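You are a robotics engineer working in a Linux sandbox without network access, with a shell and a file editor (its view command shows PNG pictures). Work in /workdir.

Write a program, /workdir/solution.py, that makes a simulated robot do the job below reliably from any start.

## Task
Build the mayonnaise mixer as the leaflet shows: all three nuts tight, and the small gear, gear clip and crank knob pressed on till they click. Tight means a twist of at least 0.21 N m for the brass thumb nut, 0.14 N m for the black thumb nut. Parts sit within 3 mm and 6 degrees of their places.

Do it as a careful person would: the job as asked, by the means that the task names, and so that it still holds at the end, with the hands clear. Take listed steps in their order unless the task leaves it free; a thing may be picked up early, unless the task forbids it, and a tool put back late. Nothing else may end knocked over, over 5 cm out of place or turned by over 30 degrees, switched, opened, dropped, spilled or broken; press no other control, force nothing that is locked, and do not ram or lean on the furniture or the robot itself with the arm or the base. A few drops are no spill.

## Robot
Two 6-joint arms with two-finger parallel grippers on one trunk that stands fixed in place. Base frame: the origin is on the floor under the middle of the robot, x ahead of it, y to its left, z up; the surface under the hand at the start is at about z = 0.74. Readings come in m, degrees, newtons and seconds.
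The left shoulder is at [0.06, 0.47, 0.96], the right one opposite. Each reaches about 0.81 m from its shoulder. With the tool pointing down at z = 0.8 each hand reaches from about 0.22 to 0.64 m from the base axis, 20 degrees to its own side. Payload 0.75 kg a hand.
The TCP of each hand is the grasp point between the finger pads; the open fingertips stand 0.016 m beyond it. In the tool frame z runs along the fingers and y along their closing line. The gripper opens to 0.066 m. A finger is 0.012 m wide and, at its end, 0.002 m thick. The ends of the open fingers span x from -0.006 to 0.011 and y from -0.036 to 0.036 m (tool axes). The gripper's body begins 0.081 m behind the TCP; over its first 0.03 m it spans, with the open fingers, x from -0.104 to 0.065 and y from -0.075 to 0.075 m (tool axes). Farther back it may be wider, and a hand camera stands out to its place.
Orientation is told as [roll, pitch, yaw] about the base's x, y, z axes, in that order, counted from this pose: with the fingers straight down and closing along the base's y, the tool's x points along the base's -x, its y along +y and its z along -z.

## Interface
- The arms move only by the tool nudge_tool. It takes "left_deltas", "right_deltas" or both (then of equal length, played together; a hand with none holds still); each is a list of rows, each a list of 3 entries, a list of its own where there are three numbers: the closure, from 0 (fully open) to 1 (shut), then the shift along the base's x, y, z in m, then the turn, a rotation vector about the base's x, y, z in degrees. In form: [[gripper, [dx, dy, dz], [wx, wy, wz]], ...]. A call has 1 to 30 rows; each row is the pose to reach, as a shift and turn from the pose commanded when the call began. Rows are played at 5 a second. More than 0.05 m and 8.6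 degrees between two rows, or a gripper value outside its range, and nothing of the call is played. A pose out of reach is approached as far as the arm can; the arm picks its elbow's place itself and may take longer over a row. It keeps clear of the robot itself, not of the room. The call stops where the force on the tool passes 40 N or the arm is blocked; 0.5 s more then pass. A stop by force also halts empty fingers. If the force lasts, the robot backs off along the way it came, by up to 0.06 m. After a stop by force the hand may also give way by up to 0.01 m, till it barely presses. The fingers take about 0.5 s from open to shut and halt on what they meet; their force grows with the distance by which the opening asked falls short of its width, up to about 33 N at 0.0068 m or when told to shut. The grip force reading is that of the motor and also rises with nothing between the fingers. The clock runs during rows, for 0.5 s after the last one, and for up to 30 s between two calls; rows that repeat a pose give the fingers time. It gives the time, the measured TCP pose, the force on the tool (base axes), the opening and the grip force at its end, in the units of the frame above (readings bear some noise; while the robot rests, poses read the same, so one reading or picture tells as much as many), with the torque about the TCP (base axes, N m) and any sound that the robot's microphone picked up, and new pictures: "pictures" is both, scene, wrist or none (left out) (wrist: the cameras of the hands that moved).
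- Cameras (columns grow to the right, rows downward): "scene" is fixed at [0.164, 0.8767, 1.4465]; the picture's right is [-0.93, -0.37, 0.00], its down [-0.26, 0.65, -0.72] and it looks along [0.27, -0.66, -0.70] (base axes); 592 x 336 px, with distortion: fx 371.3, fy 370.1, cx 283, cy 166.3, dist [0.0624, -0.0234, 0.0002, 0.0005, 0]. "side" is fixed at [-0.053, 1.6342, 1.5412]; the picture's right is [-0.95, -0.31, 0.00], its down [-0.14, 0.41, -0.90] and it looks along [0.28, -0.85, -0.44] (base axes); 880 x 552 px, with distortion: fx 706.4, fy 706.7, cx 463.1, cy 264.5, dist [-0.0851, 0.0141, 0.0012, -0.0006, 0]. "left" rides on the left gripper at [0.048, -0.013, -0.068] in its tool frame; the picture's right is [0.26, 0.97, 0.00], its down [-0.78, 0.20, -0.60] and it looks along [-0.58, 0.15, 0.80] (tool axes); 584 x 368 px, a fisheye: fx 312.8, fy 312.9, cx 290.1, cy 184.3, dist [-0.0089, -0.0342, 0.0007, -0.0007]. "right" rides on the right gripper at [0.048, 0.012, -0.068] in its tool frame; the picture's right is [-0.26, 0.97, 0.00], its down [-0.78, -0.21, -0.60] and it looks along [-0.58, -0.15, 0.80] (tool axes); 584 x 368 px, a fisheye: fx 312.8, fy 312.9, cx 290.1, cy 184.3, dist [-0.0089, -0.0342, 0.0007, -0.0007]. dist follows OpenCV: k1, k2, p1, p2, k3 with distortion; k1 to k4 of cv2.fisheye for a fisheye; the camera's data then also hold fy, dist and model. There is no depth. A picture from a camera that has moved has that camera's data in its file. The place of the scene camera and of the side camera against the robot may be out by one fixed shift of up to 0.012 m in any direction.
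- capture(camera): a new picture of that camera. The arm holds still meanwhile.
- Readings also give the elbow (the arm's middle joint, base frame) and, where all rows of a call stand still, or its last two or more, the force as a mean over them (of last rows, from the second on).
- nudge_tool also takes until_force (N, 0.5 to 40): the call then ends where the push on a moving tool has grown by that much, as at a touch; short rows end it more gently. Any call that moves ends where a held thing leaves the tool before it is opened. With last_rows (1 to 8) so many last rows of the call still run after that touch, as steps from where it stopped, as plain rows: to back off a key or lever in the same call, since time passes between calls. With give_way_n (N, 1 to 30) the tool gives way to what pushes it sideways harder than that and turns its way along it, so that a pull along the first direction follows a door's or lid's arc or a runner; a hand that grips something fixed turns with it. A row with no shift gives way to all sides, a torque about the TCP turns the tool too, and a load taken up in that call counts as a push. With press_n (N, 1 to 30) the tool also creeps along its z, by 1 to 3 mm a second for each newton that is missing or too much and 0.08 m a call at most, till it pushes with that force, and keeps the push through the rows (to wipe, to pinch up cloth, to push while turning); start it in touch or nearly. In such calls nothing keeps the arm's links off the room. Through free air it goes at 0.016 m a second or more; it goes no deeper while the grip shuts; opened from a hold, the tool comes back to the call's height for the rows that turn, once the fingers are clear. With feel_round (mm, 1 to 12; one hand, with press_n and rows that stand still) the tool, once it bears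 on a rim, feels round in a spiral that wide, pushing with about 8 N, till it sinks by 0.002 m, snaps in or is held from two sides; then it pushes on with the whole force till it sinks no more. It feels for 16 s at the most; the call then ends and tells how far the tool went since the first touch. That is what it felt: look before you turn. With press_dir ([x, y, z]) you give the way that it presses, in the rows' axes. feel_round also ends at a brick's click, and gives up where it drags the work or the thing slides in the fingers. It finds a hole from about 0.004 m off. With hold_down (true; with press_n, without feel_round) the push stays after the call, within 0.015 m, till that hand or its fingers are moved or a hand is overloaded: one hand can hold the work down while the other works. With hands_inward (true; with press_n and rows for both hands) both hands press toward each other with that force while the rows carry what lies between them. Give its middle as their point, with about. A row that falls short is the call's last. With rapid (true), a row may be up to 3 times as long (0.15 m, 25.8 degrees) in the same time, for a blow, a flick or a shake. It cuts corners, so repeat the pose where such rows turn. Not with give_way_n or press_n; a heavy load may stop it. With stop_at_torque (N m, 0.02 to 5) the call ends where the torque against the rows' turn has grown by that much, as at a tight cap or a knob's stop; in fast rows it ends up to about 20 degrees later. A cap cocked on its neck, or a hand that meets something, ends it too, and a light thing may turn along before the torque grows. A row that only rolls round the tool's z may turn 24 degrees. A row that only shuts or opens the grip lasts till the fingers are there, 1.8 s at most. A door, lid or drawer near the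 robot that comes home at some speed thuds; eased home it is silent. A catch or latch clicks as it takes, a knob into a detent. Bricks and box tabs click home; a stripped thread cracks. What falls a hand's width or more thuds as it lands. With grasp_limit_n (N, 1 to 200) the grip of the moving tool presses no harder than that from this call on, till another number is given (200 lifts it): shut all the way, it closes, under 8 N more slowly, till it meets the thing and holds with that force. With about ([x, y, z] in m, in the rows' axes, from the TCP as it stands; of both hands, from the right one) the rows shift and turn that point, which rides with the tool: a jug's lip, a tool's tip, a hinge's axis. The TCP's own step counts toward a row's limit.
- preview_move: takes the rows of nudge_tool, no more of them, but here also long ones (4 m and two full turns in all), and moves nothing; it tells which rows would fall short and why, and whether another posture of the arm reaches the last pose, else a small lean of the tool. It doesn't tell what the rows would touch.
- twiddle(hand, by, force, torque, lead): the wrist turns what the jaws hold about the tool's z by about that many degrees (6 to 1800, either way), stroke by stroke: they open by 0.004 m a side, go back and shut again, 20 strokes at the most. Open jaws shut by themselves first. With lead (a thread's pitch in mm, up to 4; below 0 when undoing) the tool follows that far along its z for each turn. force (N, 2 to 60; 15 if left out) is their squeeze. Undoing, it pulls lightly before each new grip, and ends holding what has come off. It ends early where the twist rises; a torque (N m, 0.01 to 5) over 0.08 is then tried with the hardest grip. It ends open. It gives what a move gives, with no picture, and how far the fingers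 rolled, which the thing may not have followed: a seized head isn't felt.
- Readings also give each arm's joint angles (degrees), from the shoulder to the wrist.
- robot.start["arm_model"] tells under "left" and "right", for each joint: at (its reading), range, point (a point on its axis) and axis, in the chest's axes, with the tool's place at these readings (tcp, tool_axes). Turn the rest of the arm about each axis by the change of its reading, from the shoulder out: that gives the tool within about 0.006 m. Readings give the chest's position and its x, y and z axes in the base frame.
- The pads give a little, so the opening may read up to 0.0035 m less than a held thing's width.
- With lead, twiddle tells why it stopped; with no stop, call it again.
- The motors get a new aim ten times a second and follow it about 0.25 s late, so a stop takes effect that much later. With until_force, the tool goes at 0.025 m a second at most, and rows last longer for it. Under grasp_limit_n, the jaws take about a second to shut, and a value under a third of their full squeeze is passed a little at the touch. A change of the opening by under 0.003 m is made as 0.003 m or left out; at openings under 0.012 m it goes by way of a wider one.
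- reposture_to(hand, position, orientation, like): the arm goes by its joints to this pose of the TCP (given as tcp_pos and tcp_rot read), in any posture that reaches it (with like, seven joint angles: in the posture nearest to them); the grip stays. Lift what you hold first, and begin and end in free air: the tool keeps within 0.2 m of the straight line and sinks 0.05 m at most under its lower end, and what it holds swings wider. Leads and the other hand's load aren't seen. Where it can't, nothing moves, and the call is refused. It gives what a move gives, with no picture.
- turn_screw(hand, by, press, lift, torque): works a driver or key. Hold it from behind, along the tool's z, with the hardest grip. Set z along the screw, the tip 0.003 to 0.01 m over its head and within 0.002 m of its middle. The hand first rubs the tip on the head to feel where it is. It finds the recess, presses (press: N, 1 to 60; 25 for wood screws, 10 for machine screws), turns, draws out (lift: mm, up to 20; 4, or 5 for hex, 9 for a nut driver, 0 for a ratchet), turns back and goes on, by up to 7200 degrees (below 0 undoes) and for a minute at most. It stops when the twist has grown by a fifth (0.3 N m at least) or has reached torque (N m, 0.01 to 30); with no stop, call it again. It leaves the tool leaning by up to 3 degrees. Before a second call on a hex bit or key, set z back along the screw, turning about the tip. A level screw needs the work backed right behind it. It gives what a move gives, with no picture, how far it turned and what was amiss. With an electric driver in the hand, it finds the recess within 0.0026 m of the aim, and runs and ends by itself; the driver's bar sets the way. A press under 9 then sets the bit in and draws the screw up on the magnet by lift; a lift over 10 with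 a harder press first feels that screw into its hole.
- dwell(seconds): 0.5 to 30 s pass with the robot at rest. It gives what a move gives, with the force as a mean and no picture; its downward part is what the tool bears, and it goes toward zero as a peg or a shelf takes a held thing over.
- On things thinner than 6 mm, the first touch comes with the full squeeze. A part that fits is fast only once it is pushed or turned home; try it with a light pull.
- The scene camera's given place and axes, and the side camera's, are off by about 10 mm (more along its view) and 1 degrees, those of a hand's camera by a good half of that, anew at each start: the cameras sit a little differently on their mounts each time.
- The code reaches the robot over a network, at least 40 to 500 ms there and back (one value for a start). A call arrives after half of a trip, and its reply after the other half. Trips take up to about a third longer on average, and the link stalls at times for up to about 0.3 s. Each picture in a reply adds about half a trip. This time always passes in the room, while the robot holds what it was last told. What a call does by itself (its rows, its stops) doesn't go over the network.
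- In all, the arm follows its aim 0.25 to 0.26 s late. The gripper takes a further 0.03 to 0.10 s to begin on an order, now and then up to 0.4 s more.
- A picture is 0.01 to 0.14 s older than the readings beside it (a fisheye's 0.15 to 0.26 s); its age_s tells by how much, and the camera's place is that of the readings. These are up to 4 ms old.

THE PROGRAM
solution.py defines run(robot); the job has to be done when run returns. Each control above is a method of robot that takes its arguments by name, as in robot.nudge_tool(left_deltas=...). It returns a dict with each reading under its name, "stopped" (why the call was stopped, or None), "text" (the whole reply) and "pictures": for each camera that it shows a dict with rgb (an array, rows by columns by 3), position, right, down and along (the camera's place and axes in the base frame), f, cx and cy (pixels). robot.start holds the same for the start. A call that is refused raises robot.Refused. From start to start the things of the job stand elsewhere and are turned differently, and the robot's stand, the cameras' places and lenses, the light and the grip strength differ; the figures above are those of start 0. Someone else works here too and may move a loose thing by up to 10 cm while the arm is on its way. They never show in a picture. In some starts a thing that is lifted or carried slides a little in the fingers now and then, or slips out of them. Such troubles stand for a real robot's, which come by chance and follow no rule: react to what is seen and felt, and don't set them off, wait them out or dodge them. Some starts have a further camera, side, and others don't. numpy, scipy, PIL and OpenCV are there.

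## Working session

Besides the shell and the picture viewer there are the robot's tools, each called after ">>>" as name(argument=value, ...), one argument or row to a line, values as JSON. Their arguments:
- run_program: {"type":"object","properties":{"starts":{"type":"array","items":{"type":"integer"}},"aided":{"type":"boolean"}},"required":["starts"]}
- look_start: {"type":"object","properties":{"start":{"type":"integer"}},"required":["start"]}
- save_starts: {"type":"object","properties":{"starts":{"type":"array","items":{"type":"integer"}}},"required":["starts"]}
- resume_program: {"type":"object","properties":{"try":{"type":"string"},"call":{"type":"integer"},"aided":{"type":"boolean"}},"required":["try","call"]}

Start 0 reads:
t: 0.0
left_tcp_pos: [0.37, 0.2712, 1.0888]
left_tcp_rot: [0.5, 1.0, -0.1]
left_contact_force: [-0.3, 0.1, 0.3]
left_torque: [0.02, 0.0, -0.01]
left_opening: 0.066
left_grasp_force: 0.1
left_joint angles: [32.6, 2.7, 0.0, 81.2, 0.1, 97.2, 32.5]
left_elbow: [0.1221, 0.4299, 1.2571]
right_tcp_pos: [0.3421, -0.0798, 0.9693]
right_tcp_rot: [-1.0, 0.8, 0.3]
right_contact_force: [0.6, 0.4, 0.1]
right_torque: [-0.05, -0.04, 0.03]
right_opening: 0.066
right_grasp_force: 0.0
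right_joint angles: [54.1, 26.6, 0.0, 69.7, 0.1, 85.0, 53.7]
right_elbow: [0.17, -0.3179, 1.2019]
chest position: [-0.0001, -0.0, 0.9599]
chest axes: [[1.0, 0.0, 0.0], [0.0, 1.0, 0.0], [0.0, 0.0, 1.0]]
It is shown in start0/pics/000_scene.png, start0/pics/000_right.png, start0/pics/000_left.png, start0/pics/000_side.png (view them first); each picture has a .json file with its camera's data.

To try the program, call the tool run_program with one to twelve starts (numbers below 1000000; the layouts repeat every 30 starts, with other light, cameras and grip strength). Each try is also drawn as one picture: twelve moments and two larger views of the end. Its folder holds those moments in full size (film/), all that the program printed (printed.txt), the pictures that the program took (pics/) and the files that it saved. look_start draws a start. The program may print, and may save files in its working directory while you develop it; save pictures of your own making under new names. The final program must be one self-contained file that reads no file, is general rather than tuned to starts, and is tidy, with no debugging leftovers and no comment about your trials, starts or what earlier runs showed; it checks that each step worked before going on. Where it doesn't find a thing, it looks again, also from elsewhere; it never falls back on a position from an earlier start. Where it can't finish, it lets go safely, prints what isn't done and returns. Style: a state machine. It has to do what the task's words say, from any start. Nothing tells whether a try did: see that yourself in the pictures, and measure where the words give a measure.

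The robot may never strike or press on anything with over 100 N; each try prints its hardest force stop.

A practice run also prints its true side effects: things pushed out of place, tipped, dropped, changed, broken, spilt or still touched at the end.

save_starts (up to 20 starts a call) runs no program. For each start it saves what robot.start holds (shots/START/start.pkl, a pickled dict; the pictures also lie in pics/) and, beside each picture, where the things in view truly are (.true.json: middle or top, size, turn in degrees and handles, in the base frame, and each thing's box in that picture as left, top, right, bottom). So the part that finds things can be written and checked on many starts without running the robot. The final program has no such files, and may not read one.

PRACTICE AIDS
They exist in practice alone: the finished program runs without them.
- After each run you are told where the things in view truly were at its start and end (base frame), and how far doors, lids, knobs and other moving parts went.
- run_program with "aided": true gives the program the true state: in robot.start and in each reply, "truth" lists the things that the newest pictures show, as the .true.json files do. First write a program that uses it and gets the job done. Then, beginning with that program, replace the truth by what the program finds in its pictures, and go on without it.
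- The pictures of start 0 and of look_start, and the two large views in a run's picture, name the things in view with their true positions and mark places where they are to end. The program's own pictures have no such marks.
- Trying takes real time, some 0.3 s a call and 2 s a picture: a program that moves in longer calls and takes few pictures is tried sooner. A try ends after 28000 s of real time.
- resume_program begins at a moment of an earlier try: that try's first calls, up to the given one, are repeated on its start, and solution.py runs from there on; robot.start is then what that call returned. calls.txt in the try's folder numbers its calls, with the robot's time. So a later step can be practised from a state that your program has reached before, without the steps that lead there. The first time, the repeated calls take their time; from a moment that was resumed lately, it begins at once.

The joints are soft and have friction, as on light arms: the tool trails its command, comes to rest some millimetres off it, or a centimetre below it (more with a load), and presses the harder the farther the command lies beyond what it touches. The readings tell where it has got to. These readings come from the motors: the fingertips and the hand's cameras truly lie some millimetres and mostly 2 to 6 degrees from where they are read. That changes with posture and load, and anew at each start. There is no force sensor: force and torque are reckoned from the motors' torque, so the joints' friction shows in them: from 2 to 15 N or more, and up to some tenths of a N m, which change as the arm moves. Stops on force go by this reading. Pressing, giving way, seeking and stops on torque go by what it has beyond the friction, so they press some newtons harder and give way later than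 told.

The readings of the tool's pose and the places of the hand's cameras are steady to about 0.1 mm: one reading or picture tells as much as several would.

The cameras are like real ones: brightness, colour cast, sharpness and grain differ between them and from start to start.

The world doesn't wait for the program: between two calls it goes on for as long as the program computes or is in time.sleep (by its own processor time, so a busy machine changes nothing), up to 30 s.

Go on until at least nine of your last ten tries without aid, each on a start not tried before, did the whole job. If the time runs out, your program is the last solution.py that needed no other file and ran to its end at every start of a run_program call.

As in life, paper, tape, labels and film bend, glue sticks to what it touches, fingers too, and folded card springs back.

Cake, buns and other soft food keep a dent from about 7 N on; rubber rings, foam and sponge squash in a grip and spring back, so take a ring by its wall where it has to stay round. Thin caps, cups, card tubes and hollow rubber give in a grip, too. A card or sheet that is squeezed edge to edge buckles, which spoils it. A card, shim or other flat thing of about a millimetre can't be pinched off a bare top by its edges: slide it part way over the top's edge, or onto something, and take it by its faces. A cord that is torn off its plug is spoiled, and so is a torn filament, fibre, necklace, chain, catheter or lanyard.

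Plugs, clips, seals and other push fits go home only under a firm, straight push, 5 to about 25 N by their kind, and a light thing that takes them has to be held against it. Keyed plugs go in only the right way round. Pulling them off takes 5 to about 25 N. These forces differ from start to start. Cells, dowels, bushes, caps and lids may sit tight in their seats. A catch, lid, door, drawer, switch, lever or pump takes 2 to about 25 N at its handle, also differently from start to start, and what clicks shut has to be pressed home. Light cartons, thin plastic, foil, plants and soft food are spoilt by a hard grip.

```bash
cd /workdir; ls -laR . | head -50; cat start0/pics/*.json; nproc; free -g; python3 -c "import numpy, scipy, cv2, PIL; print(numpy.__version__, scipy.__version__, cv2.__version__, PIL.__version__)"; python3 --version; pip list 2>/dev/null
```

```text
.:
total 16
drwxr-xr-x  4 agent agent 4096 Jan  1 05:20 .
drwxr-xr-x 22 root  root  4096 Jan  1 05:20 ..
drwxr-xr-x  2 agent agent 4096 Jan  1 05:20 pics
drwxr-xr-x  3 agent agent 4096 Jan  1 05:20 start0

./pics:
total 8
drwxr-xr-x 2 agent agent 4096 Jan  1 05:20 .
drwxr-xr-x 4 agent agent 4096 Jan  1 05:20 ..

./start0:
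total 12
drwxr-xr-x 3 agent agent 4096 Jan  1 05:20 .
drwxr-xr-x 4 agent agent 4096 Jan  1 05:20 ..
drwxr-xr-x 2 agent agent 4096 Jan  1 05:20 pics

./start0/pics:
total 1712
drwxr-xr-x 2 agent agent   4096 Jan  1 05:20 .
drwxr-xr-x 3 agent agent   4096 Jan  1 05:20 ..
-rw-r--r-- 1 agent agent    275 Jan  1  1970 000_left.json
-rw-r--r-- 1 agent agent 356777 Jan  1  1970 000_left.png
-rw-r--r-- 1 agent agent    278 Jan  1  1970 000_right.json
-rw-r--r-- 1 agent agent 322293 Jan  1  1970 000_right.png
-rw-r--r-- 1 agent agent    275 Jan  1  1970 000_scene.json
-rw-r--r-- 1 agent agent 279279 Jan  1  1970 000_scene.png
-rw-r--r-- 1 agent agent    277 Jan  1  1970 000_side.json
-rw-r--r-- 1 agent agent 758556 Jan  1  1970 000_side.png
{"position": [0.3236, 0.257, 1.1569], "right": [-0.2558, 0.9667, 0.0138], "down": [0.7855, 0.1996, 0.5858], "along": [0.5635, 0.1608, -0.8103], "f": 312.8, "cx": 290.1, "cy": 184.3, "fy": 312.9, "dist": [-0.0089, -0.0342, 0.0007, -0.0007], "model": "fisheye", "age_s": 0.254}{"position": [0.2961, -0.0667, 1.0385], "right": [0.2485, 0.9684, -0.0191], "down": [0.7847, -0.1898, 0.5902], "along": [0.5679, -0.1618, -0.807], "f": 312.8, "cx": 290.1, "cy": 184.3, "fy": 312.9, "dist": [-0.0089, -0.0342, 0.0007, -0.0007], "model": "fisheye", "age_s": 0.239}{"position": [0.164, 0.8767, 1.4465], "right": [-0.9281, -0.3723, 0.0], "down": [-0.2599, 0.6479, -0.7161], "along": [0.2666, -0.6646, -0.698], "f": 371.3, "cx": 283.0, "cy": 166.3, "fy": 370.1, "dist": [0.0624, -0.0234, 0.0002, 0.0005, 0], "model": "radial", "age_s": 0.057}{"position": [-0.053, 1.6342, 1.5412], "right": [-0.9492, -0.3147, 0.0], "down": [-0.1374, 0.4143, -0.8997], "along": [0.2831, -0.854, -0.4365], "f": 706.4, "cx": 463.1, "cy": 264.5, "fy": 706.7, "dist": [-0.0851, 0.0141, 0.0012, -0.0006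, 0], "model": "radial", "age_s": 0.083}2
               total        used        free      shared  buff/cache   available
Mem:               3           0           3           0           0           3
Swap:              0           0           0
2.3.5 1.16.1 4.12.0 12.3.0
Python 3.13.15
```

View /workdir/start0/pics/000_scene.png

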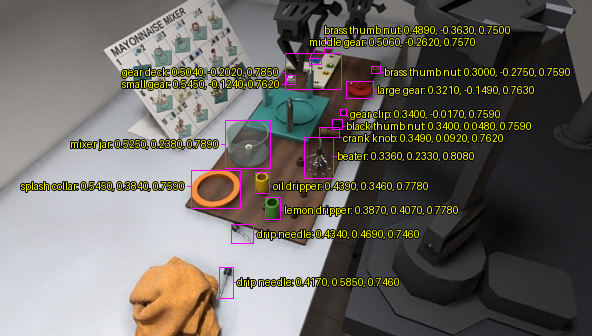

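View /workdir/start0/pics/000_right.png

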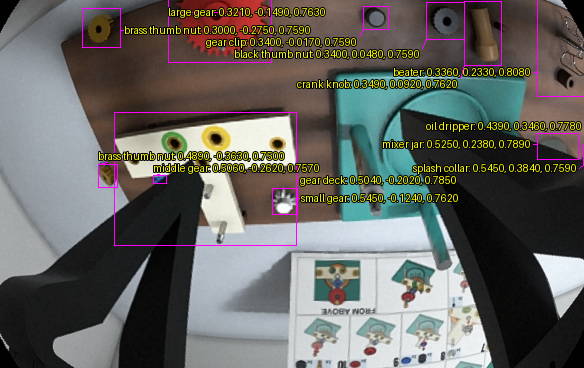

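View /workdir/start0/pics/000_left.png

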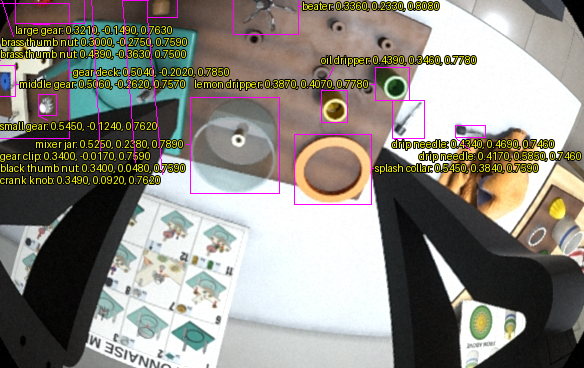

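View /workdir/start0/pics/000_side.png

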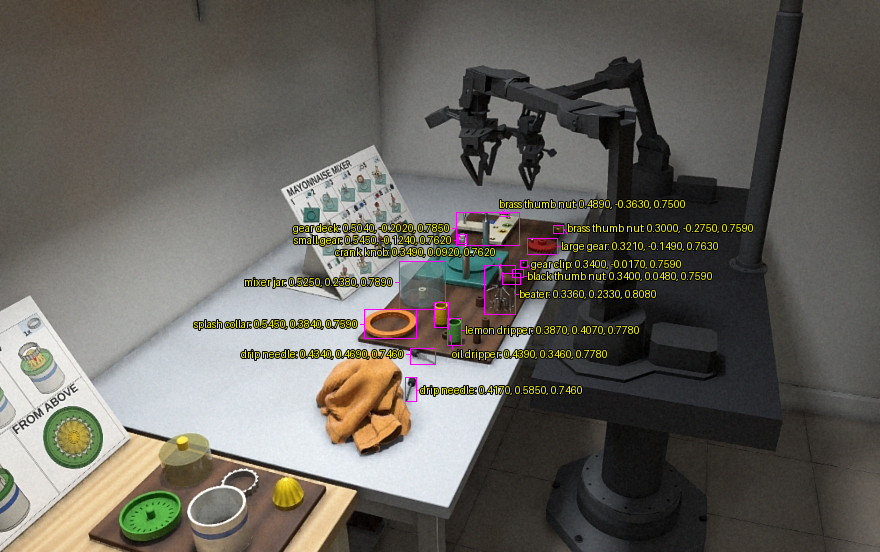

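>>> save_starts(
  starts=[0,1,2,3,4,5,6,7,8,9,10,11,12,13,14,15,16,17,18,19],
)

```text
shots/0: start.pkl, pics/000_scene.true.json, pics/000_right.true.json, pics/000_left.true.json, pics/000_side.true.json
shots/1: start.pkl, pics/000_scene.true.json, pics/000_right.true.json, pics/000_left.true.json, pics/000_side.true.json
shots/2: start.pkl, pics/000_scene.true.json, pics/000_right.true.json, pics/000_left.true.json, pics/000_side.true.json
shots/3: start.pkl, pics/000_scene.true.json, pics/000_right.true.json, pics/000_left.true.json, pics/000_side.true.json
shots/4: start.pkl, pics/000_scene.true.json, pics/000_right.true.json, pics/000_left.true.json, pics/000_side.true.json
shots/5: start.pkl, pics/000_scene.true.json, pics/000_right.true.json, pics/000_left.true.json, pics/000_side.true.json
shots/6: start.pkl, pics/000_scene.true.json, pics/000_right.true.json, pics/000_left.true.json, pics/000_side.true.json
shots/7: start.pkl, pics/000_scene.true.json, pics/000_right.true.json, pics/000_left.true.json, pics/000_side.true.json
shots/8: start.pkl, pics/000_scene.true.json, pics/000_right.true.json, pics/000_left.true.json, pics/000_side.true.json
shots/9: start.pkl, pics/000_scene.true.json, pics/000_right.true.json, pics/000_left.true.json, pics/000_side.true.json
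shots/10: start.pkl, pics/000_scene.true.json, pics/000_right.true.json, pics/000_left.true.json, pics/000_side.true.json
shots/11: start.pkl, pics/000_scene.true.json, pics/000_right.true.json, pics/000_left.true.json, pics/000_side.true.json
shots/12: start.pkl, pics/000_scene.true.json, pics/000_right.true.json, pics/000_left.true.json, pics/000_side.true.json
shots/13: start.pkl, pics/000_scene.true.json, pics/000_right.true.json, pics/000_left.true.json, pics/000_side.true.json
shots/14: start.pkl, pics/000_scene.true.json, pics/000_right.true.json, pics/000_left.true.json, pics/000_side.true.json
shots/15: start.pkl, pics/000_scene.true.json, pics/000_right.true.json, pics/000_left.true.json, pics/000_side.true.json
shots/16: start.pkl, pics/000_scene.true.json, pics/000_right.true.json, pics/000_left.true.json, pics/000_side.true.json
shots/17: start.pkl, pics/000_scene.true.json, pics/000_right.true.json, pics/000_left.true.json, pics/000_side.true.json
shots/18: start.pkl, pics/000_scene.true.json, pics/000_right.true.json, pics/000_left.true.json, pics/000_side.true.json
shots/19: start.pkl, pics/000_scene.true.json, pics/000_right.true.json, pics/000_left.true.json, pics/000_side.true.json
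```

```bash
cd /workdir; ls -la shots/0 shots/0/pics; python3 - <<'E'
import pickle, json
s=pickle.load(open('shots/0/start.pkl','rb'))
for k,v in s.items():
    if k=='pictures':
        for c,p in v.items(): print(c,{a:(b if a!='rgb' else b.shape) for a,b in p.items()})
    else: print(k,':',v)
E
for c in scene right; do cat shots/0/pics/000_$c.true.json; echo; done
```

```text
shots/0:
total 3284
drwxr-xr-x  3 agent agent    4096 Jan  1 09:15 .
drwxr-xr-x 22 agent agent    4096 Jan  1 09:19 ..
drwxr-xr-x  2 agent agent    4096 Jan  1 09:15 pics
-rw-r--r--  1 agent agent 3348904 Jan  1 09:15 start.pkl

shots/0/pics:
total 1712
drwxr-xr-x 2 agent agent   4096 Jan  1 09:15 .
drwxr-xr-x 3 agent agent   4096 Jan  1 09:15 ..
-rw-r--r-- 1 agent agent    275 Jan  1  1970 000_left.json
-rw-r--r-- 1 agent agent 348974 Jan  1  1970 000_left.png
-rw-r--r-- 1 agent agent   2753 Jan  1  1970 000_left.true.json
-rw-r--r-- 1 agent agent    278 Jan  1  1970 000_right.json
-rw-r--r-- 1 agent agent 314813 Jan  1  1970 000_right.png
-rw-r--r-- 1 agent agent   2678 Jan  1  1970 000_right.true.json
-rw-r--r-- 1 agent agent    275 Jan  1  1970 000_scene.json
-rw-r--r-- 1 agent agent 261281 Jan  1  1970 000_scene.png
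-rw-r--r-- 1 agent agent   2770 Jan  1  1970 000_scene.true.json
-rw-r--r-- 1 agent agent    277 Jan  1  1970 000_side.json
-rw-r--r-- 1 agent agent 779582 Jan  1  1970 000_side.png
-rw-r--r-- 1 agent agent   2753 Jan  1  1970 000_side.true.json
stopped : None
text : t: 0.0
left_tcp_pos: [0.37, 0.2712, 1.0888]
left_tcp_rot: [0.5, 1.0, -0.1]
left_contact_force: [-0.3, 0.1, 0.3]
left_torque: [0.02, 0.0, -0.01]
left_opening: 0.066
left_grasp_force: 0.1
left_joint angles: [32.6, 2.7, 0.0, 81.2, 0.1, 97.2, 32.5]
left_elbow: [0.1221, 0.4299, 1.2571]
right_tcp_pos: [0.3421, -0.0798, 0.9693]
right_tcp_rot: [-1.0, 0.8, 0.3]
right_contact_force: [0.6, 0.4, 0.1]
right_torque: [-0.05, -0.04, 0.03]
right_opening: 0.066
right_grasp_force: 0.0
right_joint angles: [54.1, 26.6, 0.0, 69.7, 0.1, 85.0, 53.7]
right_elbow: [0.17, -0.3179, 1.2019]
chest position: [-0.0001, -0.0, 0.9599]
chest axes: [[1.0, 0.0, 0.0], [0.0, 1.0, 0.0], [0.0, 0.0, 1.0]]
t : 0.0
left_tcp_pos : [0.37, 0.2712, 1.0888]
left_tcp_rot : [0.5, 1.0, -0.1]
left_contact_force : [-0.3, 0.1, 0.3]
left_torque : [0.02, 0.0, -0.01]
left_opening : 0.066
left_grasp_force : 0.1
left_joint angles : [32.6, 2.7, 0.0, 81.2, 0.1, 97.2, 32.5]
left_elbow : [0.1221, 0.4299, 1.2571]
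right_tcp_pos : [0.3421, -0.0798, 0.9693]
right_tcp_rot : [-1.0, 0.8, 0.3]
right_contact_force : [0.6, 0.4, 0.1]
right_torque : [-0.05, -0.04, 0.03]
right_opening : 0.066
right_grasp_force : 0.0
right_joint angles : [54.1, 26.6, 0.0, 69.7, 0.1, 85.0, 53.7]
right_elbow : [0.17, -0.3179, 1.2019]
chest position : [-0.0001, -0.0, 0.9599]
chest axes : [[1.0, 0.0, 0.0], [0.0, 1.0, 0.0], [0.0, 0.0, 1.0]]
scene {'position': array([0.164 , 0.8767, 1.4465]), 'right': array([-0.9281, -0.3723,  0.    ]), 'down': array([-0.2599,  0.6479, -0.7161]), 'along': array([ 0.2666, -0.6646, -0.698 ]), 'f': 371.3, 'cx': 283.0, 'cy': 166.3, 'fy': 370.1, 'dist': array([ 0.0624, -0.0234,  0.0002,  0.0005,  0.    ]), 'model': 'radial', 'age_s': 0.057, 'rgb': (336, 592, 3)}
right {'position': array([ 0.2961, -0.0667,  1.0385]), 'right': array([ 0.2485,  0.9684, -0.0191]), 'down': array([ 0.7847, -0.1898,  0.5902]), 'along': array([ 0.5679, -0.1618, -0.807 ]), 'f': 312.8, 'cx': 290.1, 'cy': 184.3, 'fy': 312.9, 'dist': array([-0.0089, -0.0342,  0.0007, -0.0007]), 'model': 'fisheye', 'age_s': 0.239, 'rgb': (368, 584, 3)}
left {'position': array([0.3236, 0.257 , 1.1569]), 'right': array([-0.2558,  0.9667,  0.0138]), 'down': array([0.7855, 0.1996, 0.5858]), 'along': array([ 0.5635,  0.1608, -0.8103]), 'f': 312.8, 'cx': 290.1, 'cy': 184.3, 'fy': 312.9, 'dist': array([-0.0089, -0.0342,  0.0007, -0.0007]), 'model': 'fisheye', 'age_s': 0.254, 'rgb': (368, 584, 3)}
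side {'position': array([-0.053 ,  1.6342,  1.5412]), 'right': array([-0.9492, -0.3147,  0.    ]), 'down': array([-0.1374,  0.4143, -0.8997]), 'along': array([ 0.2831, -0.854 , -0.4365]), 'f': 706.4, 'cx': 463.1, 'cy': 264.5, 'fy': 706.7, 'dist': array([-0.0851,  0.0141,  0.0012, -0.0006,  0.    ]), 'model': 'radial', 'age_s': 0.083, 'rgb': (552, 880, 3)}
arm_model : {'left': {'at': [32.63, 2.7, 0.0, 81.22, 0.08, 97.22, 32.47], 'range': [[-175.0, 175.0], [-104.0, 70.0], [0.0, 0.0], [2.0, 178.0], [-175.0, 175.0], [-105.0, 126.0], [-175.0, 175.0]], 'point': [[0.06, 0.47, -0.0481], [0.06, 0.47, 0.0], [0.06, 0.47, 0.0], [0.122, 0.4303, 0.2969], [0.2895, 0.3231, 0.318], [0.3732, 0.2695, 0.3286], [0.3714, 0.2705, 0.2239]], 'axis': [[0.0, 0.0, -1.0], [0.5392, 0.8422, 0.0], [0.0, 0.0, 0.0], [0.5392, 0.8422, 0.0], [-0.8374, 0.5362, -0.1059], [0.5393, 0.8421, -0.0014], [0.0175, -0.0095, 0.9998]], 'slides': [False, False, False, False, False, False, False], 'tcp': [0.3698, 0.2714, 0.1289], 'tool_axes': [[-0.9999, 0.002, 0.0167], [0.0022, 1.0, 0.0095], [-0.0167, 0.0095, -0.9998]]}, 'right': {'at': [54.11, 26.58, 0.0, 69.65, 0.07, 85.03, 53.74], 'range': [[-175.0, 175.0], [-104.0, 70.0], [0.0, 0.0], [2.0, 178.0], [-175.0, 175.0], [-105.0, 126.0], [-175.0, 175.0]], 'point': [[0.06, -0.47, -0.048], [0.06, -0.47, 0.0], [0.06, -0.47, 0.0], [0.1699, -0.3181, 0.2417], [0.2865, -0.157, 0.2199], [0.3448, -0.0765, 0.2091], [0.3433, -0.0783, 0.1044]], 'axis': [[0.0, 0.0, 1.0], [-0.8101, 0.5863, 0.0], [0.0, 0.0, 0.0], [-0.8101, 0.5863, 0.0], [0.5828, 0.8053, -0.1086], [-0.8101, 0.5864, 0.0011], [-0.0138, -0.0172, -0.9998]], 'slides': [False, False, False, False, False, False, False], 'tcp': [0.3421, -0.0799, 0.0094], 'tool_axes': [[-0.9999, -0.0055, 0.0131], [-0.0057, 0.9998, -0.0171], [-0.013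, -0.0172, -0.9998]]}}
{"time_s": 0.0, "things": [{"name": "mixer jar", "centre": [0.525, 0.238, 0.789], "size": [0.109, 0.109, 0.075], "yaw": -90.0, "tilt": 0, "foot_top_z": [0.752, 0.827], "box": [225, 120, 270, 168]}, {"name": "beater", "centre": [0.336, 0.233, 0.808], "size": [0.073, 0.065, 0.112], "yaw": 26.0, "tilt": 0, "foot_top_z": [0.752, 0.864], "box": [304, 137, 333, 178]}, {"name": "splash collar", "centre": [0.545, 0.384, 0.759], "size": [0.116, 0.116, 0.014], "yaw": -7.0, "tilt": 0, "foot_top_z": [0.752, 0.766], "box": [191, 170, 240, 208]}, {"name": "gear deck", "centre": [0.504, -0.202, 0.785], "size": [0.2, 0.159, 0.042], "yaw": -90.0, "tilt": 0, "foot_top_z": [0.764, 0.806], "box": [285, 53, 341, 89]}, {"name": "middle gear", "centre": [0.506, -0.262, 0.757], "size": [0.044, 0.044, 0.01], "yaw": 103.0, "tilt": 0, "foot_top_z": [0.752, 0.762], "box": [309, 58, 321, 64]}, {"name": "large gear", "centre": [0.321, -0.149, 0.763], "size": [0.085, 0.085, 0.023], "yaw": -94.0, "tilt": 0, "foot_top_z": [0.752, 0.775], "box": [346, 81, 373, 98]}, {"name": "oil dripper", "centre": [0.439, 0.346, 0.778], "size": [0.03, 0.03, 0.053], "yaw": 125.0, "tilt": 0, "foot_top_z": [0.752, 0.805], "box": [255, 172, 269, 193]}, {"name": "drip needle", "centre": [0.434, 0.469, 0.746], "size": [0.016, 0.016, 0.06], "yaw": 47.0, "tilt": 83, "foot_top_z": [0.732, 0.759], "box": [231, 224, 253, 243]}, {"name": "lemon dripper", "centre": [0.387, 0.407, 0.778], "size": [0.03, 0.03, 0.053], "yaw": -72.0, "tilt": 0, "foot_top_z": [0.752, 0.805], "box": [265, 197, 280, 219]}, {"name": "drip needle", "centre": [0.417, 0.585, 0.746], "size": [0.016, 0.016, 0.06], "yaw": 17.0, "tilt": 83, "foot_top_z": [0.731, 0.76], "box": [219, 267, 233, 298]}, {"name": "brass thumb nut", "centre": [0.3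, -0.275, 0.759], "size": [0.03, 0.03, 0.015], "yaw": -39.0, "tilt": 0, "foot_top_z": [0.752, 0.767], "box": [371, 66, 380, 73]}, {"name": "brass thumb nut", "centre": [0.489, -0.363, 0.75], "size": [0.03, 0.03, 0.015], "yaw": 66.0, "tilt": 23, "foot_top_z": [0.735, 0.765], "box": [324, 48, 333, 53]}, {"name": "small gear", "centre": [0.545, -0.124, 0.762], "size": [0.028, 0.03, 0.021], "yaw": -90.0, "tilt": 0, "foot_top_z": [0.752, 0.773], "box": [286, 75, 295, 84]}, {"name": "gear clip", "centre": [0.34, -0.017, 0.759], "size": [0.017, 0.017, 0.014], "yaw": -90.0, "tilt": 0, "foot_top_z": [0.752, 0.766], "box": [340, 109, 346, 115]}, {"name": "black thumb nut", "centre": [0.34, 0.048, 0.759], "size": [0.027, 0.027, 0.015], "yaw": -90.0, "tilt": 0, "foot_top_z": [0.752, 0.767], "box": [332, 119, 342, 129]}, {"name": "crank knob", "centre": [0.349, 0.092, 0.762], "size": [0.023, 0.023, 0.052], "yaw": 117.0, "tilt": 84, "foot_top_z": [0.745, 0.78], "box": [319, 127, 339, 137]}]}
{"time_s": 0.0, "things": [{"name": "mixer jar", "centre": [0.525, 0.238, 0.789], "size": [0.109, 0.109, 0.075], "yaw": -90.0, "tilt": 0, "foot_top_z": [0.752, 0.827], "box": [536, 133, 578, 159]}, {"name": "beater", "centre": [0.336, 0.233, 0.808], "size": [0.073, 0.065, 0.112], "yaw": 26.0, "tilt": 0, "foot_top_z": [0.752, 0.864], "box": [537, -6, 612, 96]}, {"name": "splash collar", "centre": [0.545, 0.384, 0.759], "size": [0.116, 0.116, 0.014], "yaw": -7.0, "tilt": 0, "foot_top_z": [0.752, 0.766], "box": [583, 144, 610, 165]}, {"name": "gear deck", "centre": [0.504, -0.202, 0.785], "size": [0.2, 0.159, 0.042], "yaw": -90.0, "tilt": 0, "foot_top_z": [0.764, 0.806], "box": [114, 112, 296, 245]}, {"name": "middle gear", "centre": [0.506, -0.262, 0.757], "size": [0.044, 0.044, 0.01], "yaw": 103.0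, "tilt": 0, "foot_top_z": [0.752, 0.762], "box": [153, 175, 166, 183]}, {"name": "large gear", "centre": [0.321, -0.149, 0.763], "size": [0.085, 0.085, 0.023], "yaw": -94.0, "tilt": 0, "foot_top_z": [0.752, 0.775], "box": [168, -36, 271, 62]}, {"name": "oil dripper", "centre": [0.439, 0.346, 0.778], "size": [0.03, 0.03, 0.053], "yaw": 125.0, "tilt": 0, "foot_top_z": [0.752, 0.805], "box": [593, 110, 619, 151]}, {"name": "drip needle", "centre": [0.434, 0.469, 0.746], "size": [0.016, 0.016, 0.06], "yaw": 47.0, "tilt": 83, "foot_top_z": [0.732, 0.759]}, {"name": "lemon dripper", "centre": [0.387, 0.407, 0.778], "size": [0.03, 0.03, 0.053], "yaw": -72.0, "tilt": 0, "foot_top_z": [0.752, 0.805]}, {"name": "drip needle", "centre": [0.417, 0.585, 0.746], "size": [0.016, 0.016, 0.06], "yaw": 17.0, "tilt": 83, "foot_top_z": [0.731, 0.76]}, {"name": "brass thumb nut", "centre": [0.3, -0.275, 0.759], "size": [0.03, 0.03, 0.015], "yaw": -39.0, "tilt": 0, "foot_top_z": [0.752, 0.767], "box": [82, 8, 120, 47]}, {"name": "brass thumb nut", "centre": [0.489, -0.363, 0.75], "size": [0.03, 0.03, 0.015], "yaw": 66.0, "tilt": 23, "foot_top_z": [0.735, 0.765], "box": [98, 164, 117, 187]}, {"name": "small gear", "centre": [0.545, -0.124, 0.762], "size": [0.028, 0.03, 0.021], "yaw": -90.0, "tilt": 0, "foot_top_z": [0.752, 0.773], "box": [272, 188, 297, 214]}, {"name": "gear clip", "centre": [0.34, -0.017, 0.759], "size": [0.017, 0.017, 0.014], "yaw": -90.0, "tilt": 0, "foot_top_z": [0.752, 0.766], "box": [363, 6, 388, 29]}, {"name": "black thumb nut", "centre": [0.34, 0.048, 0.759], "size": [0.027, 0.027, 0.015], "yaw": -90.0, "tilt": 0, "foot_top_z": [0.752, 0.767], "box": [426, 2, 464, 39]}, {"name": "crank knob", "centre": [0.349, 0.092, 0.762], "size": [0.023, 0.023, 0.052], "yaw": 117.0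, "tilt": 84, "foot_top_z": [0.745, 0.78], "box": [464, 1, 501, 65]}]}
```

>>> save_starts(
  starts=[20,21,22,23,24,25,26,27,28,29],
)

```text
shots/20: start.pkl, pics/000_scene.true.json, pics/000_right.true.json, pics/000_left.true.json, pics/000_side.true.json
shots/21: start.pkl, pics/000_scene.true.json, pics/000_right.true.json, pics/000_left.true.json, pics/000_side.true.json
shots/22: start.pkl, pics/000_scene.true.json, pics/000_right.true.json, pics/000_left.true.json, pics/000_side.true.json
shots/23: start.pkl, pics/000_scene.true.json, pics/000_right.true.json, pics/000_left.true.json, pics/000_side.true.json
shots/24: start.pkl, pics/000_scene.true.json, pics/000_right.true.json, pics/000_left.true.json, pics/000_side.true.json
shots/25: start.pkl, pics/000_scene.true.json, pics/000_right.true.json, pics/000_left.true.json, pics/000_side.true.json
shots/26: start.pkl, pics/000_scene.true.json, pics/000_right.true.json, pics/000_left.true.json, pics/000_side.true.json
shots/27: start.pkl, pics/000_scene.true.json, pics/000_right.true.json, pics/000_left.true.json, pics/000_side.true.json
shots/28: start.pkl, pics/000_scene.true.json, pics/000_right.true.json, pics/000_left.true.json, pics/000_side.true.json
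shots/29: start.pkl, pics/000_scene.true.json, pics/000_right.true.json, pics/000_left.true.json, pics/000_side.true.json
```

```bash
cd /workdir; mkdir -p v; python3 - <<'E'
import cv2
for c in ['scene','right','left','side']:
    im=cv2.imread(f'shots/0/pics/000_{c}.png')
    k=3 if c!='side' else 2
    cv2.imwrite(f'v/s0_{c}.png',cv2.resize(im,None,fx=k,fy=k,interpolation=cv2.INTER_CUBIC))
E
```

```text
(no output)
```

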